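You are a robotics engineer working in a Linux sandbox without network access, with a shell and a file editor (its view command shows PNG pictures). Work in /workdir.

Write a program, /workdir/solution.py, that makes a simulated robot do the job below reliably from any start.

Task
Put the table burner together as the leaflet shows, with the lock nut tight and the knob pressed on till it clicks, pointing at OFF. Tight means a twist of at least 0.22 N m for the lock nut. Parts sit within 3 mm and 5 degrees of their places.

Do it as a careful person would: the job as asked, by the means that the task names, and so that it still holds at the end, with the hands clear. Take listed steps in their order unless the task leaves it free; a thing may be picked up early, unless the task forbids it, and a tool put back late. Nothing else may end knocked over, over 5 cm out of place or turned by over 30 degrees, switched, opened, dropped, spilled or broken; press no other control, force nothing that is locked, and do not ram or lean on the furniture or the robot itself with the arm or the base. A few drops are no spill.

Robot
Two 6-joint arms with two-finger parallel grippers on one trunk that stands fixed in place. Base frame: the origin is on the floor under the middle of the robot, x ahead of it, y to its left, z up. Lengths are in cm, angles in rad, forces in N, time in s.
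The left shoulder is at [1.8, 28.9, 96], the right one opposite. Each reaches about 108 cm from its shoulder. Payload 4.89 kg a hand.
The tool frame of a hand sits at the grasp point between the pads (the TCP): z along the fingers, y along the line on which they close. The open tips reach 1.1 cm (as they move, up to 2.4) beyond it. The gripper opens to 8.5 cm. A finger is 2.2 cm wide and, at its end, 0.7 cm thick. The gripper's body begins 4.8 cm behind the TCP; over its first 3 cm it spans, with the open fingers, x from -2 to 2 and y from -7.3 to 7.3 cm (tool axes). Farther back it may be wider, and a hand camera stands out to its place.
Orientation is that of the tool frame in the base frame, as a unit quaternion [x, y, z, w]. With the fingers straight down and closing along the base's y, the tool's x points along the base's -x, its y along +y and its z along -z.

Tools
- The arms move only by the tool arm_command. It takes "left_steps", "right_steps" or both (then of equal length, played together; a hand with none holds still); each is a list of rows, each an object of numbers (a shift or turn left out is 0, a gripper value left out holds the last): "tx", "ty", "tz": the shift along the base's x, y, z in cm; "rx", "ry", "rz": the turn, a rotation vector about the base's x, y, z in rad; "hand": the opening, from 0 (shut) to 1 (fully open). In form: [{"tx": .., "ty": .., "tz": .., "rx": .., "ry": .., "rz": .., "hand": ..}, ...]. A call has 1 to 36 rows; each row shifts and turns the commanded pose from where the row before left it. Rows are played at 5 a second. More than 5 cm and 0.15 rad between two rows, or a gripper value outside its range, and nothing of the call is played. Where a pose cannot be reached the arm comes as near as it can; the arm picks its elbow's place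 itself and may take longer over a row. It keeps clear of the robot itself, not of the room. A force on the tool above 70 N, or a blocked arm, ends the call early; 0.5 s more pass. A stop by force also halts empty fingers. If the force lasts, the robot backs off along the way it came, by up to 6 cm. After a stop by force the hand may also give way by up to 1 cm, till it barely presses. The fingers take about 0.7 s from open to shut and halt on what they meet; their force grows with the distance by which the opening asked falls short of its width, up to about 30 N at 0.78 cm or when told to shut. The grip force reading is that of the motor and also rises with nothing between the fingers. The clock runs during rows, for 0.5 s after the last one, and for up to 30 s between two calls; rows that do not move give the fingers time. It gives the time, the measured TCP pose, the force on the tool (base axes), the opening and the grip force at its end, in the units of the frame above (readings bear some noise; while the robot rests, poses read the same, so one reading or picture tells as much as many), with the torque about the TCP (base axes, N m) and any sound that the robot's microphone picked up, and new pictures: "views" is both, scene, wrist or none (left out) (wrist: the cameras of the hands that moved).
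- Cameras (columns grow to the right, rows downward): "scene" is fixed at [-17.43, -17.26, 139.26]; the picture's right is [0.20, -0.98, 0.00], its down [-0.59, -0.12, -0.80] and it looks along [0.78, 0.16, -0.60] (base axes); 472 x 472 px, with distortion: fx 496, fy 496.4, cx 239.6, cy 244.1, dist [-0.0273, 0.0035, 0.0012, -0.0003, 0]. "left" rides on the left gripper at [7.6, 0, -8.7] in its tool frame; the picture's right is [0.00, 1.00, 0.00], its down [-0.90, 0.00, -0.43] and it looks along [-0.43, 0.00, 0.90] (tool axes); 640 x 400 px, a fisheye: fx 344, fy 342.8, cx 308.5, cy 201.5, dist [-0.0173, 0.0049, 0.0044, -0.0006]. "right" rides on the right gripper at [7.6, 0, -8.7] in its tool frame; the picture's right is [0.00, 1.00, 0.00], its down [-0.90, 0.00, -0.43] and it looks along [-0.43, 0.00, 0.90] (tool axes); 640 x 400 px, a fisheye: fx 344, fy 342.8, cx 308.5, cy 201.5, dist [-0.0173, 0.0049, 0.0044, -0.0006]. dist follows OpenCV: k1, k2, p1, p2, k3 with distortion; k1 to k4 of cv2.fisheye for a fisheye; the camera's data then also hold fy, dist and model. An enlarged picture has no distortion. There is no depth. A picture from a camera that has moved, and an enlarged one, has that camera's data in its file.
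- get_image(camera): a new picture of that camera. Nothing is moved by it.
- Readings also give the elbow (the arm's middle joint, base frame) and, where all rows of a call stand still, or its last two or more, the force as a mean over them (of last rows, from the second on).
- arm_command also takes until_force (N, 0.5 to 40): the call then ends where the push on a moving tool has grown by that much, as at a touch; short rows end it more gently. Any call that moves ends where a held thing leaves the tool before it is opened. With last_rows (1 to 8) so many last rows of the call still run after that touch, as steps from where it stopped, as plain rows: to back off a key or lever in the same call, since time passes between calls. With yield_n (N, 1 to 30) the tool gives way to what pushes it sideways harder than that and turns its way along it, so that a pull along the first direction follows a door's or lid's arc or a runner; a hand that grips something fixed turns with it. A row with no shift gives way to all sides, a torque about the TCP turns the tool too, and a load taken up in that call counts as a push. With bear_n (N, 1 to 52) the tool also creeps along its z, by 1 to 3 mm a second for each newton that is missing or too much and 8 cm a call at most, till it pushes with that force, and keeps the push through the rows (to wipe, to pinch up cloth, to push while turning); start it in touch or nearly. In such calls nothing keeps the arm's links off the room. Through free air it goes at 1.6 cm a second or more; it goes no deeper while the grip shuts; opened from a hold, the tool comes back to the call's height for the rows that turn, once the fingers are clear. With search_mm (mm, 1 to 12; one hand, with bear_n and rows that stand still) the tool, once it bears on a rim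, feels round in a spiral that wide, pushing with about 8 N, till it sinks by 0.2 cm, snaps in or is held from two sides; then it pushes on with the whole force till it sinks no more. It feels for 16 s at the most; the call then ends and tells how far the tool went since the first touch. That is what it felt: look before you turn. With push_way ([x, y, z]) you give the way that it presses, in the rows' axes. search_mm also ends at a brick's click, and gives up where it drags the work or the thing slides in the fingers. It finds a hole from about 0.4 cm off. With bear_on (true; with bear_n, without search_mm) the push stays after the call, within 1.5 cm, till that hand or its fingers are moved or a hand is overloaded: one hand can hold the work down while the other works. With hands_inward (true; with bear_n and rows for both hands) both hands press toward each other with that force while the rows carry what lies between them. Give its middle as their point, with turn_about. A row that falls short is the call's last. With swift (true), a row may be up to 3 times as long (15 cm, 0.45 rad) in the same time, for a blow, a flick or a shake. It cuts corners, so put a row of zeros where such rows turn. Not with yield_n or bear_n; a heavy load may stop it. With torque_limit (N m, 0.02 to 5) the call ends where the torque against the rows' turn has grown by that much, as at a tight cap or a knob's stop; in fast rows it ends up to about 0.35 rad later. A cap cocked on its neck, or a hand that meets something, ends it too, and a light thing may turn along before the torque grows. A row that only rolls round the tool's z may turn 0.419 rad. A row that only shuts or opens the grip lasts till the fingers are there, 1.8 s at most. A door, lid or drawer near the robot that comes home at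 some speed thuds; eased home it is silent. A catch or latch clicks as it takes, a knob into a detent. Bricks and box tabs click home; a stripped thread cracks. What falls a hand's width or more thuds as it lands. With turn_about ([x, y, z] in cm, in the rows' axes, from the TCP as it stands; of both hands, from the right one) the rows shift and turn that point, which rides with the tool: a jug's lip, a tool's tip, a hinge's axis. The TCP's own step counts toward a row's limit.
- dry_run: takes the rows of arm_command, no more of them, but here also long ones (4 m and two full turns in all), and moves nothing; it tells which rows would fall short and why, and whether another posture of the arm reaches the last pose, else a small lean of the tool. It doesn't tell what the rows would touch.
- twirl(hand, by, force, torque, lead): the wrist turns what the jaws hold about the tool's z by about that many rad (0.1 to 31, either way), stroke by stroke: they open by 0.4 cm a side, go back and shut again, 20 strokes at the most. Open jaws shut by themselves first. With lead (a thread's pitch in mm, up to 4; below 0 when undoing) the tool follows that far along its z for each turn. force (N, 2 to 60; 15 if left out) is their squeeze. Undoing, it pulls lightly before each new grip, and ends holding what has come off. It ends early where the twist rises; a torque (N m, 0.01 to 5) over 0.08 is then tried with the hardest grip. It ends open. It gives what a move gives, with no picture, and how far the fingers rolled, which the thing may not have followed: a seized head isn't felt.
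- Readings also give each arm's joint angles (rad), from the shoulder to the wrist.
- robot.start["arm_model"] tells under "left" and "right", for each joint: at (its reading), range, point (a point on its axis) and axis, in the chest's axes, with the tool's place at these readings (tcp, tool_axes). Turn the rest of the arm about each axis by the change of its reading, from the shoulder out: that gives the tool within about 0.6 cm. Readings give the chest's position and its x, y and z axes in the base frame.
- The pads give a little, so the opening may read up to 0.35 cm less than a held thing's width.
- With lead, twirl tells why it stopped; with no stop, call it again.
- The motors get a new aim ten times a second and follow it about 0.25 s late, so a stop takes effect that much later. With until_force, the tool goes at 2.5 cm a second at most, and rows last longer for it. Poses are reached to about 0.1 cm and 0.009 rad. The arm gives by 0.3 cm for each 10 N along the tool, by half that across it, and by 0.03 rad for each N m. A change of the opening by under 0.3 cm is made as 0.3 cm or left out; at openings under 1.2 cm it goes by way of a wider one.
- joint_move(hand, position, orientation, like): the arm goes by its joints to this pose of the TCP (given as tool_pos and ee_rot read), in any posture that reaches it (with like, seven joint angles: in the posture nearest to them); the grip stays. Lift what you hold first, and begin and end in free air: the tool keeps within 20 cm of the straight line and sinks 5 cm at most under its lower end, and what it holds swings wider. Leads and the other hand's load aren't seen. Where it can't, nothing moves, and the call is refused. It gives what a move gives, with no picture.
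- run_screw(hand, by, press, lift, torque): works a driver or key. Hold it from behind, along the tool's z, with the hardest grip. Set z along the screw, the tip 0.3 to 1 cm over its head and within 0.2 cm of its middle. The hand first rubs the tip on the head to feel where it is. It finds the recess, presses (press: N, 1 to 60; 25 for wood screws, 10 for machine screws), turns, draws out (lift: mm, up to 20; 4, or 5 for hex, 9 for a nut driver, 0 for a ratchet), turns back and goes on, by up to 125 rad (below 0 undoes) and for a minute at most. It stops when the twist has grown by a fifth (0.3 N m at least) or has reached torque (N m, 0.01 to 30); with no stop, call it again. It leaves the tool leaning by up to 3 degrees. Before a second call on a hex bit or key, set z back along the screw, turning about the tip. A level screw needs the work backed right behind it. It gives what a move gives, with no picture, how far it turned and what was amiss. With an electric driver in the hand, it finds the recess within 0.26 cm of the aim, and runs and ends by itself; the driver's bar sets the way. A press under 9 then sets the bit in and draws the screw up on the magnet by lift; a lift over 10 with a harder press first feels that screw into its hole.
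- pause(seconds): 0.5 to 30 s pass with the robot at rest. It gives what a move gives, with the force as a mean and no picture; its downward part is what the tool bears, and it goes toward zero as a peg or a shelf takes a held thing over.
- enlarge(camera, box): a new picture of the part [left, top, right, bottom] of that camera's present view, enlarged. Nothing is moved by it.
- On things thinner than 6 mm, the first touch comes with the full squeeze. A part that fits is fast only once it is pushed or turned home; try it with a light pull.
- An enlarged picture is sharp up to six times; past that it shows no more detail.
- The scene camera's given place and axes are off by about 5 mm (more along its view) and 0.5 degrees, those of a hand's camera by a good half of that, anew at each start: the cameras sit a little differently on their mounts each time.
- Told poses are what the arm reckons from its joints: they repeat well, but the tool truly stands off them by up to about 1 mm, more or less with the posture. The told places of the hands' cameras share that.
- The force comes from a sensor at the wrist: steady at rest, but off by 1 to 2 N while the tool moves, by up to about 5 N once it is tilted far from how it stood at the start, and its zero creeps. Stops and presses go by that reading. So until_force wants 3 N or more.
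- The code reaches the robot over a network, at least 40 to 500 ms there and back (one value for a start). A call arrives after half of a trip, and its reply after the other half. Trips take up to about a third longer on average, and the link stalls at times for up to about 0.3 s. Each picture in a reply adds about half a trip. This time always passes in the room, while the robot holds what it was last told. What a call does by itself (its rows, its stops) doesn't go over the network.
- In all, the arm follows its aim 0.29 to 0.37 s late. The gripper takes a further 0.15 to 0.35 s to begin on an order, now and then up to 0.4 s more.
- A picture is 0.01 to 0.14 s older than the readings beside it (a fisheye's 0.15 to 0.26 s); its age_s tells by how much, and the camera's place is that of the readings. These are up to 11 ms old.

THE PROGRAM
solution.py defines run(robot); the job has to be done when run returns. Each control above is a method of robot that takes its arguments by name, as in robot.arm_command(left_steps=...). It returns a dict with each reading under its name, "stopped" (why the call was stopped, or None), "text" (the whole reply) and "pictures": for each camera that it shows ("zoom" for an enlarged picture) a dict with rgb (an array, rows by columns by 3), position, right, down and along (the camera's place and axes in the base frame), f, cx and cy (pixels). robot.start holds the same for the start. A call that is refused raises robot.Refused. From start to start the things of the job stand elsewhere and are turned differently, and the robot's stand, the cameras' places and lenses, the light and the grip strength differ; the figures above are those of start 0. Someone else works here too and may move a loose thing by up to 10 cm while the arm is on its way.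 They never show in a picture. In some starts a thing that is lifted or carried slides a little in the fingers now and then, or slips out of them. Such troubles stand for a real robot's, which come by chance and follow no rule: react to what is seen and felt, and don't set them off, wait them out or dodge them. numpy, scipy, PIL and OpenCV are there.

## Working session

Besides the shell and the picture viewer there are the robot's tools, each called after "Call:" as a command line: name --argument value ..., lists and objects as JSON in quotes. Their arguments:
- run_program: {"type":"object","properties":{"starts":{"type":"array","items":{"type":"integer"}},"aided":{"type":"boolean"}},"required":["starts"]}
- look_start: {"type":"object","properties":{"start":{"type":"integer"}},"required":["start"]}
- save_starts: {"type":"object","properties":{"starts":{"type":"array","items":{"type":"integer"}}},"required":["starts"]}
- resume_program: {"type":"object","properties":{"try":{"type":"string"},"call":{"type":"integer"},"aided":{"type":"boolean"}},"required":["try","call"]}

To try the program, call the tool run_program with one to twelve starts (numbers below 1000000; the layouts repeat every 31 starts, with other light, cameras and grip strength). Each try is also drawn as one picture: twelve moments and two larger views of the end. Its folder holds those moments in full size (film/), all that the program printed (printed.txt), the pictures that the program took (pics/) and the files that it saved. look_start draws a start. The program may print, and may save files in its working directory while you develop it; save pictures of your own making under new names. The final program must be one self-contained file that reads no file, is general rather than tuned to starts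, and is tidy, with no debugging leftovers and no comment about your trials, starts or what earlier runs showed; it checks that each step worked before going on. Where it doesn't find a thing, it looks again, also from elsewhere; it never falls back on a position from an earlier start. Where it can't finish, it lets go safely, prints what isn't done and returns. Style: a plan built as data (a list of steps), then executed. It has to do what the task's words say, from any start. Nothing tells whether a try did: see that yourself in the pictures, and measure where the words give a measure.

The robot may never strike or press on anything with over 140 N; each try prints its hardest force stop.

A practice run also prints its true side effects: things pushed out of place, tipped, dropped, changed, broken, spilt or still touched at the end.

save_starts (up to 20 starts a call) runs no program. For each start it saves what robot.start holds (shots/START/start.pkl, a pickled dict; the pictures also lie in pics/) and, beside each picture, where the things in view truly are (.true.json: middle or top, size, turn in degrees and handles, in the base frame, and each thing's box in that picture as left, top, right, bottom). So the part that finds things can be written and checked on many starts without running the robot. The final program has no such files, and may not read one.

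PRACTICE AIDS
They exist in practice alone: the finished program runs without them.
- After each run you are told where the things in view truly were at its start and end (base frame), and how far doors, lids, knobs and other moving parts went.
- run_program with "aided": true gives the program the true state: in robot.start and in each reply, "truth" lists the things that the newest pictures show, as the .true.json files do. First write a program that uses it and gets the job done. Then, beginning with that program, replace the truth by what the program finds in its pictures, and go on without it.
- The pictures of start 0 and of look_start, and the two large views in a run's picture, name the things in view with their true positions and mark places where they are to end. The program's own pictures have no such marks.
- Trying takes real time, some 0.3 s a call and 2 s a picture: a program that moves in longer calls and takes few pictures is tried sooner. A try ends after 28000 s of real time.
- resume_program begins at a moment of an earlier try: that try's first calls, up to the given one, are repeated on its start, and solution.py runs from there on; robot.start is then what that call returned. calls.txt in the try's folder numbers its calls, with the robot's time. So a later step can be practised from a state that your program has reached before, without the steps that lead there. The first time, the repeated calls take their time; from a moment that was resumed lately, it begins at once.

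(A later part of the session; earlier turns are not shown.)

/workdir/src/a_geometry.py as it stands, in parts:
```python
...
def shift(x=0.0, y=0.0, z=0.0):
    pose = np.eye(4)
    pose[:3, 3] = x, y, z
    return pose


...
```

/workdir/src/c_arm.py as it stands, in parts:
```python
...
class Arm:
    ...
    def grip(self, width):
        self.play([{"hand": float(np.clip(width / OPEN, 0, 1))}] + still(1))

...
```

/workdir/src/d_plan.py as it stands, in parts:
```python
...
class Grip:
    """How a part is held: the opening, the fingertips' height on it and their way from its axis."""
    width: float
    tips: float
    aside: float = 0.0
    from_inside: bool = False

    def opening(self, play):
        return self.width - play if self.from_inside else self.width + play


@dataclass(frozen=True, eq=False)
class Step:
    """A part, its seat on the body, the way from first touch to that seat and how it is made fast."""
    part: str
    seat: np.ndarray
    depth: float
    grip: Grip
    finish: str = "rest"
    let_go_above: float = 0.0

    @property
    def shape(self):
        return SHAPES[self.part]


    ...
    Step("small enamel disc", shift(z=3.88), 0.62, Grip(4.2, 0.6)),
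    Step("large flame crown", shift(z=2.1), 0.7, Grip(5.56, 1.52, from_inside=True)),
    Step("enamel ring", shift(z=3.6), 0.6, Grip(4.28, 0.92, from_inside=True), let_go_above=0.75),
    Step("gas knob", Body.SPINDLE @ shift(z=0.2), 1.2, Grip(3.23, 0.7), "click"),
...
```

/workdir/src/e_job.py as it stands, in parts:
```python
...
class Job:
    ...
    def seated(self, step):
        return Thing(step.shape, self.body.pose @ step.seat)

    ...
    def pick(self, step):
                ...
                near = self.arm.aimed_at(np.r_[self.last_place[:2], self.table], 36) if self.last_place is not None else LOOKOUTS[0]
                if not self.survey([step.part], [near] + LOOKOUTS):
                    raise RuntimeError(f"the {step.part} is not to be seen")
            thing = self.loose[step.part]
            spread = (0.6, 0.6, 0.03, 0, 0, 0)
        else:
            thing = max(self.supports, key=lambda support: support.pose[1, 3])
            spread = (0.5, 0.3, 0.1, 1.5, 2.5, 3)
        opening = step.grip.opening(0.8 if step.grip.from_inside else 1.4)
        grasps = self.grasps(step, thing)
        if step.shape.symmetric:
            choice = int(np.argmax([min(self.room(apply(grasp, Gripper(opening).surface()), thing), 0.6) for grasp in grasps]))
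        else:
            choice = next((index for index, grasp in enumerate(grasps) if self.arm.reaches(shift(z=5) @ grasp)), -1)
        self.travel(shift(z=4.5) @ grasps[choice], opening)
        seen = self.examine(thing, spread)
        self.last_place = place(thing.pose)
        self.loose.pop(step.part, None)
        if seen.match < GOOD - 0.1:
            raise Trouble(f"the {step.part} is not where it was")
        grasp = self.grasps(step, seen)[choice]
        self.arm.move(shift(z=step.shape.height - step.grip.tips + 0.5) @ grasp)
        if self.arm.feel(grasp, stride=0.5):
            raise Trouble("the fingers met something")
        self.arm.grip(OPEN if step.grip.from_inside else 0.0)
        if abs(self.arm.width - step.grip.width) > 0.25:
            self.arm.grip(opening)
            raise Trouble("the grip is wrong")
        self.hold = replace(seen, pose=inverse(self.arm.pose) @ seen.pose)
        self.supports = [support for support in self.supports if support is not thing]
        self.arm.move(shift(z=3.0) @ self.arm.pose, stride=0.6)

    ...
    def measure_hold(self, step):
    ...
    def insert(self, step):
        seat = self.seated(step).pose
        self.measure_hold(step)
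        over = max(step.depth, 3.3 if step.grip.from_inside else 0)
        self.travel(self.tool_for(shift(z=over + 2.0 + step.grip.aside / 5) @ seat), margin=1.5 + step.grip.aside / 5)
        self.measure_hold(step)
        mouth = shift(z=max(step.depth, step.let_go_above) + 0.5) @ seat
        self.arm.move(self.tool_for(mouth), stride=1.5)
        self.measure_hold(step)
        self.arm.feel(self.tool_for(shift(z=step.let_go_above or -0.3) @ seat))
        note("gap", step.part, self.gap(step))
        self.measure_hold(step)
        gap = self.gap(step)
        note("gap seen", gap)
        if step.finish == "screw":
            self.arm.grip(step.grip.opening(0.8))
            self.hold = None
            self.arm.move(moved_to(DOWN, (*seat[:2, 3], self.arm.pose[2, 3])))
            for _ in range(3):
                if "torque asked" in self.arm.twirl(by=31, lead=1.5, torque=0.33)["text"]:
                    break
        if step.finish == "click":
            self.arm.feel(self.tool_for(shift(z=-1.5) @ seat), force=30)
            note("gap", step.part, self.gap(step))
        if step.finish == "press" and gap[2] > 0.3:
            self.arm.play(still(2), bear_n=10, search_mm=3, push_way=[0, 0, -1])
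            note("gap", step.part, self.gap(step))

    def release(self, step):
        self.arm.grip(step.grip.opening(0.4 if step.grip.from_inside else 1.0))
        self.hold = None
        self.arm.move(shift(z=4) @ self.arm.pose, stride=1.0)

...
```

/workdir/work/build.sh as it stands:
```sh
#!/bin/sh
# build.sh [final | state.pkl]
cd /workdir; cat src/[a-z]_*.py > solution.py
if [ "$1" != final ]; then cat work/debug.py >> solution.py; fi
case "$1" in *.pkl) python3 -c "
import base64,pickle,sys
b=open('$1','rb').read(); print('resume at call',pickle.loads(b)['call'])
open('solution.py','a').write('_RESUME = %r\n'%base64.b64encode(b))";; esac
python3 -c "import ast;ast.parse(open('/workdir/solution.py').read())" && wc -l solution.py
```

Call:
run_program --starts '[0,3,22,1,2,4]' --aided true

```text
start 0: the program ran to its end; ended at 511 s after 182 calls; force stops 0; side effects: gr crown large is still touched; picture: runs/010_start0/film.png
truly, at the start (base frame, cm): burner body middle [55.9, -10.0, 78.8], turned 3.0 degrees; pan support middle [90.3, -3.2, 78.1], turned 179.0 degrees; pan support middle [90.5, 1.2, 78.1], turned 179.0 degrees; pan support middle [90.6, 5.6, 78.1], turned 179.0 degrees; pan support middle [90.7, 10.0, 78.1], turned 179.0 degrees; drip dish middle [31.6, 1.5, 74.7], turned 6.0 degrees; burner base middle [31.0, -15.2, 75.0], turned 6.0 degrees; small flame crown middle [72.0, -21.0, 75.0], turned 0.0 degrees; small enamel disc middle [80.4, -21.8, 74.7], turned 9.0 degrees; large flame crown middle [75.5, 6.5, 75.0], turned -1.0 degrees; enamel ring middle [77.0, -8.8, 74.7], turned -4.0 degrees; lock nut middle [40.4, -11.8, 74.6], turned 0.0 degrees; gas knob middle [40.2, -19.8, 75.1], turned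 0.0 degrees; leaflet middle [63.0, 26.5, 87.3], turned -6.0 degrees; drying block middle [89.1, 3.4, 75.2], turned -1.0 degrees
truly, at the end (base frame, cm): burner body middle [55.9, -10.0, 78.8], turned 3.0 degrees; pan support middle [90.3, -3.2, 78.1], turned 179.0 degrees; pan support middle [90.5, 1.2, 78.1], turned 179.0 degrees; pan support middle [90.6, 5.6, 78.1], turned 179.0 degrees; pan support middle [90.7, 10.0, 78.1], turned 179.0 degrees; drip dish middle [55.9, -8.7, 80.7], turned 8.0 degrees; burner base middle [55.8, -8.7, 81.8], turned 6.0 degrees; small flame crown middle [55.8, -8.7, 83.5], turned 4.0 degrees; small enamel disc middle [55.8, -8.7, 84.6], turned 10.0 degrees; large flame crown middle [75.2, 4.6, 75.0], turned -1.0 degrees; enamel ring middle [77.1, -9.0, 74.7], turned -4.0 degrees; lock nut middle [55.9, -8.7, 81.9], turned -16.0 degrees; gas knob middle [40.2, -19.8, 75.1], turned 0.0 degrees; drying block middle [89.1, 3.4, 75.2], turned -1.0 degrees; leaflet middle [63.0, 26.5, 87.3], turned -6.0 degrees; hummus pot middle [101.0, 7.5, 75.0], turned 0.0 degrees
a move was stopped: stopped in row 5 (right hand): the held thing left the tool; the commanded pose is now the measured one
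the burner base has slipped out of the fingers
the grip is wrong
the grip is wrong
the grip is wrong
the grip is wrong
the grip is wrong
the grip is wrong
Traceback (most recent call last):
  File "solution.py", line 1085, in run
    _run(_Robot(robot)); note("END")
    ~~~~^^^^^^^^^^^^^^^
  File "solution.py", line 1002, in run
    job.carry_out(step)
    ~~~~~~~~~~~~~^^^^^^
  File "solution.py", line 1069, in _co
    return _carry(self, step)
  File "solution.py", line 995, in carry_out
    raise RuntimeError("gave up")
RuntimeError: gave up

start 3: the program ran to its end; ended at 478 s after 168 calls; force stops 0; side effects: gr crown large is still touched; picture: runs/010_start3/film.png
truly, at the start (base frame, cm): burner body middle [56.9, -3.7, 78.8], turned 4.0 degrees; pan support middle [91.3, -8.8, 78.1], turned -178.0 degrees; pan support middle [91.2, -4.4, 78.1], turned -178.0 degrees; pan support middle [91.1, 0.0, 78.1], turned -178.0 degrees; pan support middle [91.0, 4.4, 78.1], turned -178.0 degrees; drip dish middle [31.7, 3.8, 74.7], turned -2.0 degrees; burner base middle [31.0, -14.4, 75.0], turned 2.0 degrees; small flame crown middle [66.1, -23.5, 75.0], turned 1.0 degrees; small enamel disc middle [83.6, -19.8, 74.7], turned 20.0 degrees; large flame crown middle [78.2, 4.9, 75.0], turned 8.0 degrees; enamel ring middle [77.3, -9.2, 74.7], turned 0.0 degrees; lock nut middle [41.1, -10.8, 74.6], turned -6.0 degrees; gas knob middle [51.1, -23.4, 75.1], turned -8.0 degrees; leaflet middle [49.2, 24.8, 87.3], turned 0.0 degrees
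truly, at the end (base frame, cm): burner body middle [56.9, -3.7, 78.8], turned 4.0 degrees; pan support middle [91.3, -8.8, 78.1], turned -178.0 degrees; pan support middle [91.2, -4.4, 78.1], turned -178.0 degrees; pan support middle [91.1, 0.0, 78.1], turned -178.0 degrees; pan support middle [91.0, 4.4, 78.1], turned -178.0 degrees; drip dish middle [56.9, -2.4, 80.7], turned -3.0 degrees; burner base middle [56.8, -2.5, 81.8], turned 1.0 degrees; small flame crown middle [56.9, -2.5, 83.5], turned 46.0 degrees; small enamel disc middle [56.9, -2.5, 84.6], turned 19.0 degrees; large flame crown middle [78.1, 14.3, 75.0], turned 7.0 degrees; enamel ring middle [77.3, -9.2, 74.7], turned 0.0 degrees; lock nut middle [56.9, -2.5, 81.9], turned -18.0 degrees; gas knob middle [51.1, -23.4, 75.1], turned -8.0 degrees; drying block middle [89.8, -2.3, 75.2], turned 2.0 degrees; hummus pot middle [101.0, 7.5, 75.0], turned 0.0 degrees; spinach pizza slice middle [101.0, -3.5, 74.8], turned -3.0 degrees
the grip is wrong
the large flame crown is not where it was
the grip is wrong
the grip is wrong
the grip is wrong
the grip is wrong
Traceback (most recent call last):
  File "solution.py", line 1085, in run
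    _run(_Robot(robot)); note("END")
    ~~~~^^^^^^^^^^^^^^^
  File "solution.py", line 1002, in run
    job.carry_out(step)
    ~~~~~~~~~~~~~^^^^^^
  File "solution.py", line 1069, in _co
    return _carry(self, step)
  File "solution.py", line 995, in carry_out
    raise RuntimeError("gave up")
RuntimeError: gave up

start 22: the program ran to its end; ended at 470 s after 171 calls; force stops 0; side effects: gr crown large is still touched; picture: runs/010_start22/film.png
truly, at the start (base frame, cm): burner body middle [57.0, -5.0, 78.8], turned -1.0 degrees; pan support middle [90.5, -17.9, 78.1], turned 177.0 degrees; pan support middle [90.7, -13.5, 78.1], turned 177.0 degrees; pan support middle [91.0, -9.1, 78.1], turned 177.0 degrees; pan support middle [91.2, -4.7, 78.1], turned 177.0 degrees; drip dish middle [32.3, 2.5, 74.7], turned 10.0 degrees; burner base middle [29.5, -17.3, 75.0], turned 13.0 degrees; small flame crown middle [74.5, -22.3, 75.0], turned 0.0 degrees; small enamel disc middle [80.3, -20.5, 74.7], turned -4.0 degrees; large flame crown middle [78.3, 6.5, 75.0], turned -1.0 degrees; enamel ring middle [77.5, -9.3, 74.7], turned -2.0 degrees; lock nut middle [40.9, -14.5, 74.6], turned -4.0 degrees; gas knob middle [39.2, -21.1, 75.1], turned 1.0 degrees; leaflet middle [64.7, 25.8, 87.3], turned 5.0 degrees
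truly, at the end (base frame, cm): burner body middle [57.0, -5.0, 78.8], turned -1.0 degrees; pan support middle [90.5, -17.9, 78.1], turned 177.0 degrees; pan support middle [90.7, -13.5, 78.1], turned 177.0 degrees; pan support middle [91.0, -9.1, 78.1], turned 177.0 degrees; pan support middle [91.2, -4.7, 78.1], turned 177.0 degrees; drip dish middle [57.0, -3.8, 80.7], turned 9.0 degrees; burner base middle [57.0, -3.8, 81.8], turned 14.0 degrees; small flame crown middle [57.0, -3.8, 83.5], turned 0.0 degrees; small enamel disc middle [57.0, -3.8, 84.6], turned -4.0 degrees; large flame crown middle [78.4, 6.9, 75.0], turned 0.0 degrees; enamel ring middle [77.5, -9.3, 74.7], turned -2.0 degrees; lock nut middle [57.0, -3.8, 81.9], turned -20.0 degrees; gas knob middle [39.2, -21.1, 75.1], turned 1.0 degrees; drying block middle [89.5, -11.2, 75.2], turned -3.0 degrees; hummus pot middle [101.0, 7.5, 75.0], turned 0.0 degrees; leaflet middle [64.7, 25.8, 87.3], turned 5.0 degrees
the grip is wrong
the grip is wrong
the grip is wrong
the grip is wrong
the grip is wrong
the grip is wrong
Traceback (most recent call last):
  File "solution.py", line 1085, in run
    _run(_Robot(robot)); note("END")
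    ~~~~^^^^^^^^^^^^^^^
  File "solution.py", line 1002, in run
    job.carry_out(step)
    ~~~~~~~~~~~~~^^^^^^
  File "solution.py", line 1069, in _co
    return _carry(self, step)
  File "solution.py", line 995, in carry_out
    raise RuntimeError("gave up")
RuntimeError: gave up

start 1: the program ran to its end; ended at 482 s after 171 calls; force stops 0; side effects: gr crown large is still touched; picture: runs/010_start1/film.png
truly, at the start (base frame, cm): burner body middle [56.5, -5.4, 78.8], turned 2.0 degrees; pan support middle [89.8, -19.9, 78.1], turned 174.0 degrees; pan support middle [90.2, -15.5, 78.1], turned 174.0 degrees; pan support middle [90.6, -11.1, 78.1], turned 174.0 degrees; pan support middle [91.1, -6.7, 78.1], turned 174.0 degrees; drip dish middle [31.6, 2.2, 74.7], turned 4.0 degrees; burner base middle [29.1, -18.9, 75.0], turned -11.0 degrees; small flame crown middle [74.5, -18.7, 75.0], turned -16.0 degrees; small enamel disc middle [80.9, -19.5, 74.7], turned 5.0 degrees; large flame crown middle [79.6, 6.0, 75.0], turned -1.0 degrees; enamel ring middle [76.8, -8.0, 74.7], turned -2.0 degrees; lock nut middle [41.2, -12.7, 74.6], turned 8.0 degrees; gas knob middle [40.3, -21.3, 75.1], turned -9.0 degrees; leaflet middle [49.9, 24.6, 87.3], turned 0.0 degrees; drying block middle [89.1, -13.2, 75.2], turned -6.0 degrees
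truly, at the end (base frame, cm): burner body middle [56.5, -5.4, 78.8], turned 2.0 degrees; pan support middle [89.8, -19.9, 78.1], turned 174.0 degrees; pan support middle [90.2, -15.5, 78.1], turned 174.0 degrees; pan support middle [90.6, -11.1, 78.1], turned 174.0 degrees; pan support middle [91.1, -6.7, 78.1], turned 174.0 degrees; drip dish middle [56.6, -4.1, 80.7], turned 5.0 degrees; burner base middle [56.5, -4.2, 81.8], turned -13.0 degrees; small flame crown middle [56.5, -4.2, 83.5], turned -16.0 degrees; small enamel disc middle [56.5, -4.2, 84.6], turned 5.0 degrees; large flame crown middle [79.9, 4.4, 75.0], turned 0.0 degrees; enamel ring middle [76.8, -8.0, 74.7], turned -2.0 degrees; lock nut middle [56.5, -4.2, 81.9], turned -7.0 degrees; gas knob middle [40.3, -21.3, 75.1], turned -9.0 degrees; drying block middle [89.1, -13.2, 75.2], turned -6.0 degrees; hummus pot middle [101.0, 7.5, 75.0], turned 0.0 degrees; spinach pizza slice middle [101.0, -3.5, 74.8], turned -3.0 degrees
the grip is wrong
the grip is wrong
the grip is wrong
the grip is wrong
the grip is wrong
the grip is wrong
Traceback (most recent call last):
  File "solution.py", line 1085, in run
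    _run(_Robot(robot)); note("END")
    ~~~~^^^^^^^^^^^^^^^
  File "solution.py", line 1002, in run
    job.carry_out(step)
    ~~~~~~~~~~~~~^^^^^^
  File "solution.py", line 1069, in _co
    return _carry(self, step)
  File "solution.py", line 995, in carry_out
    raise RuntimeError("gave up")
RuntimeError: gave up

start 2: the program ran to its end; ended at 449 s after 174 calls; force stops 0; side effects: gr crown large is still touched; picture: runs/010_start2/film.png
truly, at the start (base frame, cm): burner body middle [56.7, -7.5, 78.8], turned -1.0 degrees; pan support middle [91.5, -18.3, 78.1], turned -170.0 degrees; pan support middle [90.8, -13.9, 78.1], turned -170.0 degrees; pan support middle [90.1, -9.6, 78.1], turned -170.0 degrees; pan support middle [89.4, -5.3, 78.1], turned -170.0 degrees; drip dish middle [34.3, 3.6, 74.7], turned 6.0 degrees; burner base middle [28.8, -14.9, 75.0], turned -9.0 degrees; small flame crown middle [72.4, -22.3, 75.0], turned -11.0 degrees; small enamel disc middle [79.3, -22.2, 74.7], turned -18.0 degrees; large flame crown middle [77.2, 3.9, 75.0], turned -1.0 degrees; enamel ring middle [76.7, -10.6, 74.7], turned 1.0 degrees; lock nut middle [39.9, -11.3, 74.6], turned 3.0 degrees; gas knob middle [40.3, -16.5, 75.1], turned 2.0 degrees; leaflet middle [61.1, 24.4, 87.3], turned 0.0 degrees
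truly, at the end (base frame, cm): burner body middle [56.7, -7.5, 78.8], turned -1.0 degrees; pan support middle [91.5, -18.3, 78.1], turned -170.0 degrees; pan support middle [90.8, -13.9, 78.1], turned -170.0 degrees; pan support middle [90.1, -9.6, 78.1], turned -170.0 degrees; pan support middle [89.4, -5.3, 78.1], turned -170.0 degrees; drip dish middle [56.8, -6.2, 80.7], turned 9.0 degrees; burner base middle [56.8, -6.3, 81.8], turned -10.0 degrees; small flame crown middle [56.7, -6.2, 83.5], turned -11.0 degrees; small enamel disc middle [56.7, -6.2, 84.6], turned -17.0 degrees; large flame crown middle [77.7, 1.7, 75.0], turned 0.0 degrees; enamel ring middle [76.6, -10.8, 74.7], turned 1.0 degrees; lock nut middle [56.8, -6.2, 81.9], turned 37.0 degrees; gas knob middle [40.3, -16.5, 75.1], turned 2.0 degrees; drying block middle [89.1, -12.0, 75.2], turned 10.0 degrees; spinach pizza slice middle [101.0, -3.5, 74.8], turned -3.0 degrees; hummus pot middle [101.0, 7.5, 75.0], turned 0.0 degrees
the grip is wrong
the grip is wrong
the grip is wrong
the grip is wrong
the grip is wrong
the grip is wrong
Traceback (most recent call last):
  File "solution.py", line 1085, in run
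    _run(_Robot(robot)); note("END")
    ~~~~^^^^^^^^^^^^^^^
  File "solution.py", line 1002, in run
    job.carry_out(step)
    ~~~~~~~~~~~~~^^^^^^
  File "solution.py", line 1069, in _co
    return _carry(self, step)
  File "solution.py", line 995, in carry_out
    raise RuntimeError("gave up")
RuntimeError: gave up

start 4: the program ran to its end; ended at 431 s after 169 calls; force stops 0; side effects: gr crown large is still touched; picture: runs/010_start4/film.png
truly, at the start (base frame, cm): burner body middle [56.5, -8.3, 78.8], turned -5.0 degrees; pan support middle [90.5, -8.5, 78.1], turned -175.0 degrees; pan support middle [90.2, -4.1, 78.1], turned -175.0 degrees; pan support middle [89.8, 0.3, 78.1], turned -175.0 degrees; pan support middle [89.4, 4.7, 78.1], turned -175.0 degrees; drip dish middle [30.8, 1.6, 74.7], turned -4.0 degrees; burner base middle [29.1, -17.0, 75.0], turned 14.0 degrees; small flame crown middle [73.7, -22.3, 75.0], turned 14.0 degrees; small enamel disc middle [83.2, -21.9, 74.7], turned 9.0 degrees; large flame crown middle [76.6, 4.4, 75.0], turned -3.0 degrees; enamel ring middle [77.2, -10.5, 74.7], turned 1.0 degrees; lock nut middle [39.9, -11.5, 74.6], turned -6.0 degrees; gas knob middle [40.4, -18.8, 75.1], turned 1.0 degrees; leaflet middle [62.1, 27.4, 87.3], turned -6.0 degrees
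truly, at the end (base frame, cm): burner body middle [56.5, -8.3, 78.8], turned -5.0 degrees; pan support middle [90.5, -8.5, 78.1], turned -175.0 degrees; pan support middle [90.2, -4.1, 78.1], turned -175.0 degrees; pan support middle [89.8, 0.3, 78.1], turned -175.0 degrees; pan support middle [89.4, 4.7, 78.1], turned -175.0 degrees; drip dish middle [56.7, -7.0, 80.7], turned -5.0 degrees; burner base middle [56.7, -7.1, 81.8], turned 15.0 degrees; small flame crown middle [56.7, -7.1, 83.5], turned 15.0 degrees; small enamel disc middle [56.7, -7.1, 84.6], turned 9.0 degrees; large flame crown middle [77.3, 5.3, 75.0], turned 0.0 degrees; enamel ring middle [77.2, -10.5, 74.7], turned 1.0 degrees; lock nut middle [56.6, -7.1, 81.9], turned -25.0 degrees; gas knob middle [40.4, -18.8, 75.1], turned 1.0 degrees; drying block middle [88.6, -2.0, 75.2], turned 5.0 degrees; hummus pot middle [101.0, 7.5, 75.0], turned 0.0 degrees; spinach pizza slice middle [101.0, -3.5, 74.8], turned -3.0 degrees
the grip is wrong
the grip is wrong
the grip is wrong
the grip is wrong
the fingers met something
the grip is wrong
Traceback (most recent call last):
  File "solution.py", line 1085, in run
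    _run(_Robot(robot)); note("END")
    ~~~~^^^^^^^^^^^^^^^
  File "solution.py", line 1002, in run
    job.carry_out(step)
    ~~~~~~~~~~~~~^^^^^^
  File "solution.py", line 1069, in _co
    return _carry(self, step)
  File "solution.py", line 995, in carry_out
    raise RuntimeError("gave up")
RuntimeError: gave up
```

```bash
cd /workdir; sed -n '/STEP 3/,$p' runs/010_start22/log.txt | cut -c1-250 | head -75
```

```text
[85 323s] ==== STEP 3 small flame crown
[86 328s]     arm_command 12  [5.21] [74.43, -22.24, 81.57] F [-0.2, 0.1, 0.1] M [-0.04, 0.0, 0.02] w 5.24 0.10 
[87 328s] track small flame crown at [ 74.52 -22.35  73.95] lean 0.0 head 0.0 change [ 0.06 -0.03 -0.    0.    0.    0.  ] match 0.95 colour 1.00 0.5s ('TRUE', [74.5, -22.3, 75.0], [74.0, 76.0], 0.0, 0)
[88 330s]     arm_command 3   [74.5, -22.39, 78.72] F [-0.3, 0.4, 0.4] M [-0.09, -0.01, 0.0] w 5.24 0.10 
[89 332s]     arm_command 5 {'until_force': 5.0}  [74.53, -22.33, 76.98] F [0.1, 0.1, -0.5] M [-0.05, 0.04, 0.0] w 5.24 0.10 
[90 334s]     arm_command 2  [0.0] [74.54, -22.33, 77.02] F [0.0, 0.2, -0.3] M [-0.04, 0.02, 0.0] w 3.81 30.30 
[91 336s]     arm_command 7   [74.53, -22.33, 79.99] F [-0.2, 0.6, -2.1] M [-0.11, 0.01, 0.0] w 3.81 30.40 
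[92 336s] track small flame crown at [ 74.5  -22.33  76.97] lean 0.2 head -0.0 change [-0.01  0.02  0.05  0.15  0.05 -0.  ] match 0.92 colour 1.00 0.6s ('TRUE', [74.5, -22.3, 78.0], [77.0, 79.0], 0.0, 0)
[93 341s]     arm_command 15   [57.01, -3.71, 88.63] F [0.0, 0.1, -1.8] M [-0.03, 0.03, 0.0] w 3.81 30.10 
[94 341s] track small flame crown at [56.99 -3.69 85.58] lean 0.1 head -0.0 change [ 0.01  0.02 -0.03 -0.01 -0.02 -0.  ] match 0.95 colour 1.00 0.5s ('TRUE', [57.0, -3.7, 86.6], [85.6, 87.6], 0.0, 0)
[95 344s]     arm_command 4   [56.98, -3.78, 87.1] F [-0.1, 0.0, -1.7] M [-0.03, 0.02, 0.0] w 3.81 30.40 
[96 344s] track small flame crown at [56.95 -3.78 84.08] lean 0.2 head -0.0 change [-0.01 -0.02  0.02  0.01  0.02  0.  ] match 0.94 colour 1.00 0.5s ('TRUE', [57.0, -3.8, 85.1], [84.1, 86.1], 0.0, 0)
[97 347s]     arm_command 8 {'until_force': 5.0}  [57.06, -3.8, 85.49] F [-0.9, 0.1, 0.4] M [-0.06, -0.05, 0.01] w 3.81 31.30 stopped in row 8 (right hand): the force on the tool changed by as much as was asked; the commanded pose now lies on the row
[97 347s] gap small flame crown [ 0.04 -0.02 -0.    0.11  0.08  1.59]
[98 347s] track small flame crown at [57.04 -3.8  82.46] lean 0.1 head -0.0 change [ 0.02 -0.   -0.   -0.04 -0.02  0.  ] match 0.91 colour 1.00 0.7s ('TRUE', [57.0, -3.8, 83.5], [82.5, 84.5], 0.0, 0)
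[98 347s] gap seen [ 0.05 -0.02 -0.01  0.07  0.05  1.59]
[99 349s]     arm_command 2  [4.81] [57.06, -3.8, 85.49] F [-0.6, 0.1, 0.0] M [-0.05, -0.05, 0.01] w 4.84 0.10 
[100 351s]     arm_command 6   [57.03, -3.79, 89.54] F [-0.3, -0.4, -1.1] M [0.03, -0.01, -0.01] w 4.84 0.10 
[101 353s]     arm_command 4  [8.53] [54.33, -3.78, 96.47] F [0.2, 0.1, -0.8] M [-0.04, 0.06, -0.01] w 8.51 0.10 
[102 353s] track small flame crown at [57.05 -3.79 82.49] lean 0.1 head -1.6 change [ 0.06 -0.01  0.02  0.09  0.1  -0.  ] match 0.94 colour 1.00 0.6s ('TRUE', [57.0, -3.8, 83.5], [82.5, 84.5], 0.0, 0)
[102 353s] confirm small flame crown [ 0.06 -0.01  0.02  0.09  0.1  -0.  ] 0.94
[102 353s] ==== STEP 4 small enamel disc
[103 358s]     arm_command 12  [5.6] [80.28, -20.54, 81.21] F [-0.2, 0.6, -0.1] M [-0.12, 0.0, 0.01] w 5.63 0.20 
[104 358s] track small enamel disc at [ 80.28 -20.48  74.  ] lean 0.0 head 0.0 change [0.05 0.   0.06 0.   0.   0.  ] match 0.73 colour 0.67 0.5s ('TRUE', [80.3, -20.5, 74.7], [74.0, 75.5], -4.0, 0)
[105 360s]     arm_command 3   [80.27, -20.44, 78.27] F [-0.2, 0.2, -1.0] M [-0.06, 0.0, 0.01] w 5.63 0.00 
[106 362s]     arm_command 4 {'until_force': 5.0}  [80.32, -20.49, 76.81] F [-0.5, -0.1, -0.2] M [-0.02, -0.04, 0.0] w 5.63 0.00 
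[107 364s]     arm_command 2  [0.0] [80.32, -20.49, 76.83] F [-0.5, -0.2, 0.0] M [-0.01, -0.02, 0.01] w 4.20 30.40 
[108 366s]     arm_command 7   [80.28, -20.5, 79.85] F [-0.5, 0.3, -1.1] M [-0.08, -0.04, -0.01] w 4.20 30.10 
[109 366s] track small enamel disc at [ 80.24 -20.51  77.  ] lean 0.5 head 0.0 change [ 0.01 -0.02 -0.02  0.03 -0.49  0.01] match 0.77 colour 0.22 0.4s ('TRUE', [80.3, -20.5, 77.7], [77.0, 78.5], -4.0, 0)
[110 371s]     arm_command 15   [57.07, -3.79, 89.28] F [0.3, -0.2, -1.6] M [0.01, 0.06, -0.01] w 4.20 30.60 
[111 371s] track small enamel disc at [57.   -3.81 86.43] lean 0.1 head -0.1 change [-0.   -0.01 -0.   -0.07 -0.32  0.  ] match 0.73 colour 0.22 0.5s ('TRUE', [57.0, -3.8, 87.2], [86.4, 87.9], -4.0, 1)
[112 371s] track small enamel disc at [57.01 -3.81 86.43] lean 0.1 head -0.1 change [ 0.01 -0.01 -0.   -0.06 -0.24  0.  ] match 0.82 colour 0.22 0.4s ('TRUE', [57.0, -3.8, 87.2], [86.4, 87.9], -4.0, 1)
[113 374s]     arm_command 3   [57.07, -3.77, 87.81] F [-0.4, 0.5, -0.8] M [-0.1, -0.02, 0.01] w 4.20 30.40 
[114 374s] track small enamel disc at [57.   -3.77 84.96] lean 0.1 head -0.1 change [-0.01  0.02  0.    0.18  0.05 -0.  ] match 0.76 colour 0.22 0.4s ('TRUE', [57.0, -3.8, 85.7], [84.9, 86.5], -4.0, 1)
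[115 376s]     arm_command 6 {'until_force': 5.0}  [57.04, -3.76, 86.72] F [-0.6, 0.0, 0.9] M [-0.04, -0.06, 0.01] w 4.20 30.50 stopped in row 6 (right hand): the force on the tool changed by as much as was asked; the commanded pose now lies on the r
[115 376s] gap small enamel disc [-0.02  0.02  0.02  0.11  0.03  1.48]
[116 376s] track small enamel disc at [56.98 -3.77 83.88] lean 0.5 head -0.1 change [ 0.   -0.01  0.   -0.04 -0.48  0.  ] match 0.75 colour 0.39 0.5s ('TRUE', [57.0, -3.8, 84.6], [83.8, 85.4], -4.0, 0)
[116 376s] gap seen [-0.01  0.01  0.03  0.08 -0.45  1.49]
[117 379s]     arm_command 2  [5.2] [57.05, -3.76, 86.72] F [-0.3, 0.0, 0.1] M [-0.03, -0.03, 0.0] w 5.24 0.10 
[118 381s]     arm_command 6   [57.05, -3.77, 90.71] F [-0.1, 0.3, -1.3] M [-0.07, 0.03, 0.0] w 5.24 0.00 
[119 382s]     arm_command 4  [8.53] [54.34, -3.78, 97.58] F [-0.2, 0.5, -1.3] M [-0.1, 0.0, -0.01] w 8.51 0.20 
[120 382s] track small enamel disc at [56.99 -3.76 83.86] lean 0.5 head -1.6 change [ 0.    0.02  0.01 -0.02 -0.47 -0.  ] match 0.74 colour 1.00 0.5s ('TRUE', [57.0, -3.8, 84.6], [83.8, 85.3], -4.0, 0)
[120 382s] confirm small enamel disc [ 0.    0.02  0.01 -0.02 -0.47 -0.  ] 0.74
[120 382s] ==== STEP 5 large flame crown
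[121 387s]     arm_command 12  [4.76] [78.38, 6.42, 82.0] F [0.0, 0.0, -0.8] M [-0.03, 0.03, 0.0] w 4.73 0.10 
[122 387s] track large flame crown at [78.34  6.44 73.97] lean 0.0 head 0.0 change [-0.05 -0.05  0.    0.    0.    0.  ] match 0.95 colour 1.00 0.6s ('TRUE', [78.3, 6.5, 75.0], [74.0, 76.1], -1.0, 0)
[123 389s]     arm_command 3   [78.4, 6.47, 78.52] F [-0.3, 0.1, -0.3] M [-0.05, -0.01, 0.01] w 4.73 0.10 
[124 391s]     arm_command 4 {'until_force': 5.0}  [78.33, 6.46, 77.58] F [-0.2, -0.1, -0.3] M [0.0, 0.01, 0.01] w 4.73 0.00 
[125 393s]     arm_command 2  [8.53] [78.34, 6.46, 77.58] F [-0.3, -0.2, -0.5] M [0.0, -0.01, 0.0] w 8.51 0.10 
[126 395s]     arm_command 2  [4.76] [78.41, 6.54, 78.17] F [-0.5, 1.3, 9.6] M [0.25, 0.07, -0.02] w 4.84 2.30 
[126 395s] TROUBLE the grip is wrong
[127 397s]     arm_command 8  [8.53] [70.5, 6.39, 97.23] F [-0.3, 0.1, -1.1] M [-0.04, 0.0, -0.01] w 8.51 0.10 
[128 397s] search large flame crown [([78.1, 5.6, 73.8], 0.92), ([101.6, -4.0, 74.1], 0.31), ([76.5, 6.6, 73.6], 0.2)]
[129 397s] track large flame crown at [78.1   5.65 73.94] lean 0.0 head 0.0 change [-0.01  0.08  0.15  0.    0.    0.  ] match 0.95 colour 1.00 0.6s ('TRUE', [78.1, 5.7, 75.0], [74.0, 76.1], 0.0, 0)
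[130 402s]     arm_command 8  [4.76] [78.13, 5.61, 81.92] F [-0.1, 0.1, -0.5] M [-0.03, 0.01, 0.0] w 4.73 0.00 
[131 402s] track large flame crown at [78.09  5.65 73.97] lean 0.0 head 0.0 change [-0.01 -0.    0.03  0.    0.    0.  ] match 0.94 colour 1.00 0.5s ('TRUE', [78.1, 5.7, 75.0], [74.0, 76.1], 0.0, 0)
[132 404s]     arm_command 3   [78.03, 5.68, 78.57] F [-0.4, 0.2, -0.1] M [-0.07, -0.01, 0.0] w 4.73 0.00 
[133 405s]     arm_command 4 {'until_force': 5.0}  [78.1, 5.64, 77.49] F [-0.2, -0.2, -0.2] M [-0.06, -0.02, 0.0] w 4.73 0.00 
[134 407s]     arm_command 2  [8.53] [78.1, 5.64, 77.49] F [-0.3, 0.0, -0.3] M [-0.03, -0.02, 0.0] w 8.51 0.00 
[135 409s]     arm_command 2  [4.76] [78.22, 5.6, 78.18] F [-0.4, -1.4, 10.1] M [-0.35, -0.01, -0.01] w 4.84 2.40 
[135 409s] TROUBLE the grip is wrong
[136 412s]     arm_command 8  [8.53] [70.16, 5.71, 97.15] F [-0.2, -0.1, -1.2] M [0.0, 0.0, -0.02] w 8.51 0.00 
[137 412s] search large flame crown [([78.2, 6.7, 73.8], 0.92), ([77.1, 6.9, 73.6], 0.25), ([76.8, 5.1, 73.9], 0.18)]
[138 412s] track large flame crown at [78.22  6.75 73.96] lean 0.0 head 0.0 change [-0.02  0.07  0.19  0.    0.    0.  ] match 0.93 colour 1.00 0.6s ('TRUE', [78.2, 6.8, 75.0], [74.0, 76.1], 0.0, 0)
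[139 416s]     arm_command 8  [4.76] [78.29, 6.73, 81.9] F [-0.2, 0.2, -0.8] M [-0.07, 0.01, 0.01] w 4.73 0.10 
[140 416s] track large flame crown at [78.22  6.77 73.97] lean 0.0 head 0.0 change [-0.01  0.02  0.01  0.    0.    0.  ] match 0.95 colour 1.00 0.6s ('TRUE', [78.2, 6.8, 75.0], [74.0, 76.1], 0.0, 0)
[141 418s]     arm_command 3   [78.21, 6.75, 78.65] F [0.1, 0.0, -0.1] M [-0.04, 0.04, 0.02] w 4.73 0.20 
[142 420s]     arm_command 4 {'until_force': 5.0}  [78.22, 6.73, 77.53] F [-0.2, -0.6, 1.0] M [0.05, 0.03, 0.01] w 4.73 0.10 
[143 423s]     arm_command 2  [8.53] [78.2, 6.82, 77.49] F [-0.5, 0.1, -4.1] M [-0.04, -0.06, 0.0] w 8.76 0.20 
[144 425s]     arm_command 2  [4.76] [78.29, 6.92, 78.0] F [-0.9, 1.4, 6.0] M [0.11, -0.02, 0.02] w 4.88 2.10 
[144 425s] TROUBLE the grip is wrong
[145 428s]     arm_command 8  [8.53] [70.35, 6.63, 97.29] F [-0.6, 0.0, -1.3] M [-0.03, -0.06, 0.01] w 8.51 0.10 
[146 428s] search large flame crown [([78.3, 5.2, 73.8], 0.9), ([101.6, -3.4, 74.1], 0.33), ([77.8, 6.0, 72.8], 0.29)]
[147 428s] track large flame crown at [78.26  5.28 73.97] lean 0.0 head 0.0 change [-0.02  0.08  0.21  0.    0.    0.  ] match 0.95 colour 1.00 0.8s ('TRUE', [78.3, 5.3, 75.0], [74.0, 76.1], 0.0, 0)
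[148 433s]     arm_command 8  [4.76] [78.25, 5.3, 81.95] F [-0.2, 0.0, -0.5] M [-0.04, 0.0, 0.01] w 4.73 0.10 
```

```bash
cd /workdir && grep -B9 -A9 "TROUBLE a move" runs/010_start0/log.txt | cut -c1-250; grep -B3 -A6 "not where" runs/010_start3/log.txt | cut -c1-250; grep -h "twirl" runs/010_*/log.txt | cut -c1-250; grep -h "confirm" runs/010_*/log.txt | cut -d']' -f2- | sort
```

```text
[46 86s] ==== STEP 1 burner base
[47 92s]     arm_command 12  [1.95] [31.08, -20.21, 81.67] F [0.0, 0.1, 0.2] M [-0.01, 0.01, 0.01] w 1.94 0.00 
[48 92s] track burner base at [ 30.99 -15.11  73.96] lean 0.0 head 0.0 change [0.01 0.   0.15 0.   0.   0.  ] match 0.82 colour 1.00 0.6s ('TRUE', [31.0, -15.2, 75.0], [74.0, 76.0], 6.0, 0)
[49 94s]     arm_command 3   [30.94, -20.21, 78.83] F [0.4, -0.2, 0.6] M [0.02, 0.06, 0.01] w 1.94 0.00 
[50 96s]     arm_command 5 {'until_force': 5.0}  [31.02, -20.29, 77.22] F [-0.3, 0.0, -0.4] M [0.0, -0.04, 0.01] w 1.94 0.10 
[51 97s]     arm_command 2  [0.0] [31.02, -20.3, 77.22] F [0.1, -0.5, 0.1] M [0.01, -0.08, -0.01] w 0.58 28.90 
[52 100s]     arm_command 7   [31.03, -20.25, 80.26] F [0.0, 0.0, -1.6] M [-0.09, -0.01, 0.0] w 0.58 28.70 
[53 100s] track burner base at [ 31.01 -15.15  76.97] lean 0.2 head -0.0 change [ 0.01 -0.08 -0.02 -0.08 -0.   -0.02] match 0.92 colour 0.92 0.7s ('TRUE', [31.1, -15.2, 78.0], [77.0, 79.0], 6.0, 0)
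[54 102s]     arm_command 16   [34.45, -19.36, 88.29] F [-0.3, 0.3, -0.1] M [-0.06, -0.03, 0.01] w 0.00 24.40 stopped in row 5 (right hand): the held thing left the tool; the commanded pose is now the measured one
[54 102s] TROUBLE a move was stopped: stopped in row 5 (right hand): the held thing left the tool; the commanded pose is now the measured one
[54 102s] TROUBLE the burner base has slipped out of the fingers
[55 106s]     arm_command 8  [8.53] [26.66, -14.3, 97.81] F [-0.1, 0.4, 0.3] M [-0.07, -0.02, 0.0] w 8.53 0.10 
[56 106s] search burner base [([31.6, -17.1, 73.8], 0.88), ([53.2, 29.8, 73.7], 0.43), ([53.5, 20.4, 73.8], 0.09)]
[57 106s] track burner base at [ 31.68 -17.04  73.9 ] lean 0.0 head 0.0 change [0.07 0.07 0.11 0.   0.   0.  ] match 0.82 colour 1.00 0.7s ('TRUE', [31.7, -17.2, 75.0], [74.0, 76.0], 6.0, 0)
[58 112s]     arm_command 10  [1.95] [31.69, -22.16, 81.74] F [-0.3, 0.4, 0.8] M [-0.07, -0.04, 0.0] w 1.94 0.00 
[59 112s] track burner base at [ 31.66 -17.13  73.97] lean 0.0 head 0.0 change [-0.02 -0.08  0.07  0.    0.    0.  ] match 0.85 colour 1.00 0.5s ('TRUE', [31.7, -17.2, 75.0], [74.0, 76.0], 6.0, 0)
[60 114s]     arm_command 3   [31.61, -22.24, 78.85] F [-0.1, -0.2, 0.5] M [0.02, -0.02, 0.02] w 1.94 0.00 
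[61 116s]     arm_command 5 {'until_force': 5.0}  [31.7, -22.24, 77.29] F [-0.3, 0.0, 0.3] M [-0.01, -0.05, 0.01] w 1.94 0.10 
[62 118s]     arm_command 2  [0.0] [31.69, -22.24, 77.29] F [-0.4, -0.1, 0.4] M [-0.03, -0.02, 0.05] w 0.58 29.00 
[130 409s] track large flame crown at [78.03  4.46 73.9 ] lean 0.0 head 0.0 change [-0.01  0.06  0.14  0.    0.    0.  ] match 0.95 colour 1.00 0.6s ('TRUE', [78.0, 4.5, 75.0], [74.0, 76.1], 8.0, 0)
[131 414s]     arm_command 8  [4.76] [77.96, 4.43, 81.92] F [0.2, -0.2, 0.0] M [0.01, 0.04, 0.01] w 4.71 0.00 
[132 414s] track large flame crown at [79.14  4.49 73.91] lean 0.0 head 0.0 change [1.11 0.02 0.   0.   0.   0.  ] match 0.09 colour 0.14 0.7s ('TRUE', [78.8, 13.5, 75.0], [74.0, 76.1], 8.0, 0)
[132 414s] TROUBLE the large flame crown is not where it was
[133 418s]     arm_command 8  [8.53] [70.21, 4.45, 97.75] F [0.2, -0.1, -0.4] M [0.0, 0.02, 0.02] w 8.53 0.00 
[134 418s] search large flame crown [([78.8, 13.5, 73.9], 0.87), ([101.2, -3.7, 73.8], 0.3), ([77.8, 13.2, 73.3], 0.26)]
[135 418s] track large flame crown at [78.84 13.53 73.92] lean 0.0 head 0.0 change [0.03 0.06 0.07 0.   0.   0.  ] match 0.86 colour 1.00 0.7s ('TRUE', [78.8, 13.5, 75.0], [74.0, 76.1], 8.0, 0)
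[136 424s]     arm_command 10  [4.76] [78.83, 13.49, 82.01] F [0.3, 0.3, -0.4] M [-0.05, 0.04, 0.01] w 4.71 0.20 
[137 424s] track large flame crown at [78.78 13.51 73.92] lean 0.0 head 0.0 change [-0.06 -0.02 -0.    0.    0.    0.  ] match 0.90 colour 1.00 0.5s ('TRUE', [78.8, 13.5, 75.0], [74.0, 76.1], 8.0, 0)
[138 426s]     arm_command 3   [78.79, 13.5, 78.52] F [0.1, 0.2, -0.2] M [-0.05, 0.02, 0.02] w 4.71 0.00 
[91 232s]     twirl 0 {'hand': 'right', 'by': 31, 'lead': 1.5, 'torque': 0.33}  [55.87, -8.65, 84.48] F [-0.3, -0.1, 0.0] M [0.02, -0.04, 0.02] w 4.79 0.10 fingers rolled: 17.977 | strokes: 7
[92 297s]     twirl 0 {'hand': 'right', 'by': 31, 'lead': 1.5, 'torque': 0.33}  [55.89, -8.68, 84.27] F [-0.4, 0.4, -0.3] M [-0.07, -0.05, 0.0] w 4.79 0.00 fingers rolled: 15.708 | strokes: 6
[93 361s]     twirl 0 {'hand': 'right', 'by': 31, 'lead': 1.5, 'torque': 0.33}  [55.88, -8.69, 84.13] F [-0.5, 0.3, -0.4] M [-0.05, -0.07, 0.01] w 4.75 0.10 fingers rolled: 7.819 | strokes: 7 | stopped: the twist at the wrist rose to the torque asked
[80 217s]     twirl 0 {'hand': 'right', 'by': 31, 'lead': 1.5, 'torque': 0.33}  [56.5, -4.18, 84.52] F [0.1, 0.0, -0.2] M [0.0, 0.0, 0.01] w 4.76 0.10 fingers rolled: 17.977 | strokes: 7
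[81 283s]     twirl 0 {'hand': 'right', 'by': 31, 'lead': 1.5, 'torque': 0.33}  [56.46, -4.17, 84.27] F [0.2, -0.4, -0.3] M [0.05, 0.03, 0.01] w 4.72 0.10 fingers rolled: 15.708 | strokes: 6
[82 321s]     twirl 0 {'hand': 'right', 'by': 31, 'lead': 1.5, 'torque': 0.33}  [56.45, -4.19, 84.22] F [0.0, 0.2, 0.0] M [-0.02, 0.0, 0.0] w 4.64 0.10 fingers rolled: 4.398 | strokes: 4 | stopped: the twist at the wrist rose to the torque asked for
[79 199s]     twirl 0 {'hand': 'right', 'by': 31, 'lead': 1.5, 'torque': 0.33}  [56.72, -6.2, 84.56] F [0.4, -0.9, -0.5] M [0.14, 0.04, -0.01] w 4.73 0.10 fingers rolled: 17.977 | strokes: 7
[80 264s]     twirl 0 {'hand': 'right', 'by': 31, 'lead': 1.5, 'torque': 0.33}  [56.77, -6.21, 84.24] F [0.3, -0.5, -0.5] M [0.08, 0.04, -0.01] w 4.73 0.00 fingers rolled: 15.708 | strokes: 6
[81 303s]     twirl 0 {'hand': 'right', 'by': 31, 'lead': 1.5, 'torque': 0.33}  [56.75, -6.19, 84.19] F [0.4, -0.6, -0.1] M [0.08, 0.05, -0.02] w 4.73 0.10 fingers rolled: 4.189 | strokes: 4 | stopped: the twist at the wrist rose to the torque asked 
[79 211s]     twirl 0 {'hand': 'right', 'by': 31, 'lead': 1.5, 'torque': 0.33}  [56.96, -3.81, 84.49] F [-0.1, 0.4, -1.1] M [-0.08, 0.01, 0.0] w 4.80 0.10 fingers rolled: 17.977 | strokes: 7
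[80 279s]     twirl 0 {'hand': 'right', 'by': 31, 'lead': 1.5, 'torque': 0.33}  [57.07, -3.73, 84.14] F [-0.7, 0.3, -0.5] M [-0.07, -0.07, 0.01] w 4.75 0.10 fingers rolled: 15.708 | strokes: 6
[81 318s]     twirl 0 {'hand': 'right', 'by': 31, 'lead': 1.5, 'torque': 0.33}  [57.05, -3.76, 84.1] F [-0.3, -0.1, -0.5] M [-0.02, -0.01, 0.01] w 4.75 0.10 fingers rolled: 4.363 | strokes: 4 | stopped: the twist at the wrist rose to the torque asked
[81 222s]     twirl 0 {'hand': 'right', 'by': 31, 'lead': 1.5, 'torque': 0.33}  [56.83, -2.52, 84.47] F [0.3, 0.4, -0.2] M [-0.06, 0.05, 0.0] w 4.77 0.20 fingers rolled: 17.977 | strokes: 7
[82 289s]     twirl 0 {'hand': 'right', 'by': 31, 'lead': 1.5, 'torque': 0.33}  [56.86, -2.53, 84.13] F [0.1, 0.3, -0.4] M [-0.05, 0.01, 0.01] w 4.77 0.00 fingers rolled: 15.708 | strokes: 6
[83 327s]     twirl 0 {'hand': 'right', 'by': 31, 'lead': 1.5, 'torque': 0.33}  [56.88, -2.49, 84.09] F [0.2, 0.2, -0.2] M [-0.04, 0.05, 0.02] w 4.71 0.20 fingers rolled: 4.154 | strokes: 4 | stopped: the twist at the wrist rose to the torque asked f
[80 196s]     twirl 0 {'hand': 'right', 'by': 31, 'lead': 1.5, 'torque': 0.33}  [56.65, -7.01, 84.48] F [0.1, -0.1, -0.2] M [0.0, 0.04, 0.0] w 4.72 0.00 fingers rolled: 17.977 | strokes: 7
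[81 261s]     twirl 0 {'hand': 'right', 'by': 31, 'lead': 1.5, 'torque': 0.33}  [56.62, -7.08, 84.23] F [0.1, -0.6, -0.2] M [0.09, 0.05, -0.01] w 4.72 0.00 fingers rolled: 15.708 | strokes: 6
[82 296s]     twirl 0 {'hand': 'right', 'by': 31, 'lead': 1.5, 'torque': 0.33}  [56.61, -7.06, 84.13] F [0.0, -0.7, -0.2] M [0.1, 0.03, 0.0] w 4.64 0.10 fingers rolled: 3.997 | strokes: 4 | stopped: the twist at the wrist rose to the torque asked for
 confirm burner base [ 0.01  0.01 -0.02  0.01  0.01 -0.  ] 0.91
 confirm burner base [ 0.02  0.03 -0.06  0.04 -0.04  0.  ] 0.91
 confirm burner base [ 0.03  0.01 -0.02  0.03  0.04 -0.  ] 0.90
 confirm burner base [ 0.04 -0.04 -0.02  0.01 -0.01 -0.  ] 0.89
 confirm burner base [-0.01 -0.02 -0.07  0.02 -0.    0.  ] 0.92
 confirm burner base [-0.01 -0.05 -0.05  0.01  0.03  0.  ] 0.92
 confirm drip dish [ 0.03  0.03 -0.02  0.05  0.05 -0.  ] 0.98
 confirm drip dish [ 0.03  0.05 -0.02  0.12 -0.05 -0.  ] 0.97
 confirm drip dish [ 0.06  0.01 -0.04  0.09  0.05 -0.  ] 0.97
 confirm drip dish [ 0.1   0.   -0.07  0.07 -0.03  0.  ] 0.97
 confirm drip dish [ 0.11  0.04 -0.03  0.06  0.02 -0.  ] 0.97
 confirm drip dish [ 0.11 -0.03 -0.04  0.1   0.05 -0.  ] 0.94
 confirm lock nut [ 0.04  0.02 -0.02 -0.12  0.34 -0.  ] 0.86
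 confirm lock nut [ 0.04 -0.01 -0.06 -0.34  0.25 -0.  ] 0.83
 confirm lock nut [ 0.05  0.01 -0.09 -0.12 -0.2  -0.  ] 0.87
 confirm lock nut [ 0.05  0.02 -0.09  0.32 -0.12  0.  ] 0.86
 confirm lock nut [ 0.08  0.01 -0.14  0.09 -0.38 -0.  ] 0.84
 confirm lock nut [ 0.1   0.02 -0.12  0.38 -0.59  0.  ] 0.84
 confirm small enamel disc [ 0.    0.02  0.01 -0.02 -0.47 -0.  ] 0.74
 confirm small enamel disc [ 0.    0.04 -0.01  0.02 -0.55 -0.  ] 0.74
 confirm small enamel disc [ 0.02  0.03 -0.09  0.08 -0.48  0.  ] 0.77
 confirm small enamel disc [ 0.02 -0.01 -0.02  0.17 -0.5  -0.  ] 0.83
 confirm small enamel disc [ 0.08  0.06 -0.01  0.15 -0.51 -0.  ] 0.80
 confirm small enamel disc [ 0.1  -0.   -0.01 -0.09 -0.39  0.  ] 0.76
 confirm small flame crown [ 0.01  0.03 -0.06  0.08  0.09  0.  ] 0.95
 confirm small flame crown [ 0.01  0.05 -0.01 -0.02  0.09 -0.  ] 0.91
 confirm small flame crown [ 0.03  0.   -0.04  0.12  0.09 -0.  ] 0.94
 confirm small flame crown [ 0.04  0.04 -0.02 -0.    0.03 -0.  ] 0.96
 confirm small flame crown [ 0.05 -0.   -0.03  0.03  0.13  0.  ] 0.96
 confirm small flame crown [ 0.06 -0.01  0.02  0.09  0.1  -0.  ] 0.94
```

```bash
cd /workdir && python3 - <<'E'
p='src/d_plan.py'; s=open(p).read()
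a=s.index("    from_inside: bool"); b=s.index("@dataclass(frozen=True, eq=False)")
s=s[:a]+"    play: float = 1.0\n\n\n"+s[b:]
s=s.replace("Grip(5.56, 1.52, from_inside=True))","Grip(2.11, 1.1, aside=4.5, play=0.2))").replace("Grip(4.28, 0.92, from_inside=True), let_go_above=0.75)","Grip(2.88, 0.8, aside=4.25, play=0.2))")
s=s.replace("    let_go_above: float = 0.0\n","")
open(p,'w').write(s)
p='src/e_job.py'; s=open(p).read()
s=s.replace("step.grip.opening(0.8 if step.grip.from_inside else 1.4)","step.grip.width + 1.4").replace("OPEN if step.grip.from_inside else 0.0","0.0")
s=s.replace("3.3 if step.grip.from_inside else 0","3.3 if step.grip.play < 0.5 else 0").replace("max(step.depth, step.let_go_above)","step.depth").replace("step.let_go_above or -0.3","-0.3")
s=s.replace("step.grip.opening(0.8)","step.grip.width + 0.8").replace("step.grip.opening(0.4 if step.grip.from_inside else 1.0)","step.grip.width + step.grip.play")
s=s.replace('''        seat = self.seated(step).pose
        self.measure_hold(step)
''','''        seat = self.seated(step).pose
        if step.grip.play < 0.5:
            seat = shift(y=-0.06) @ seat
        self.measure_hold(step)
''')
open(p,'w').write(s)
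E
work/build.sh runs/010_start1/dbg/state05.pkl
```

```text
resume at call 120
1086 solution.py
```

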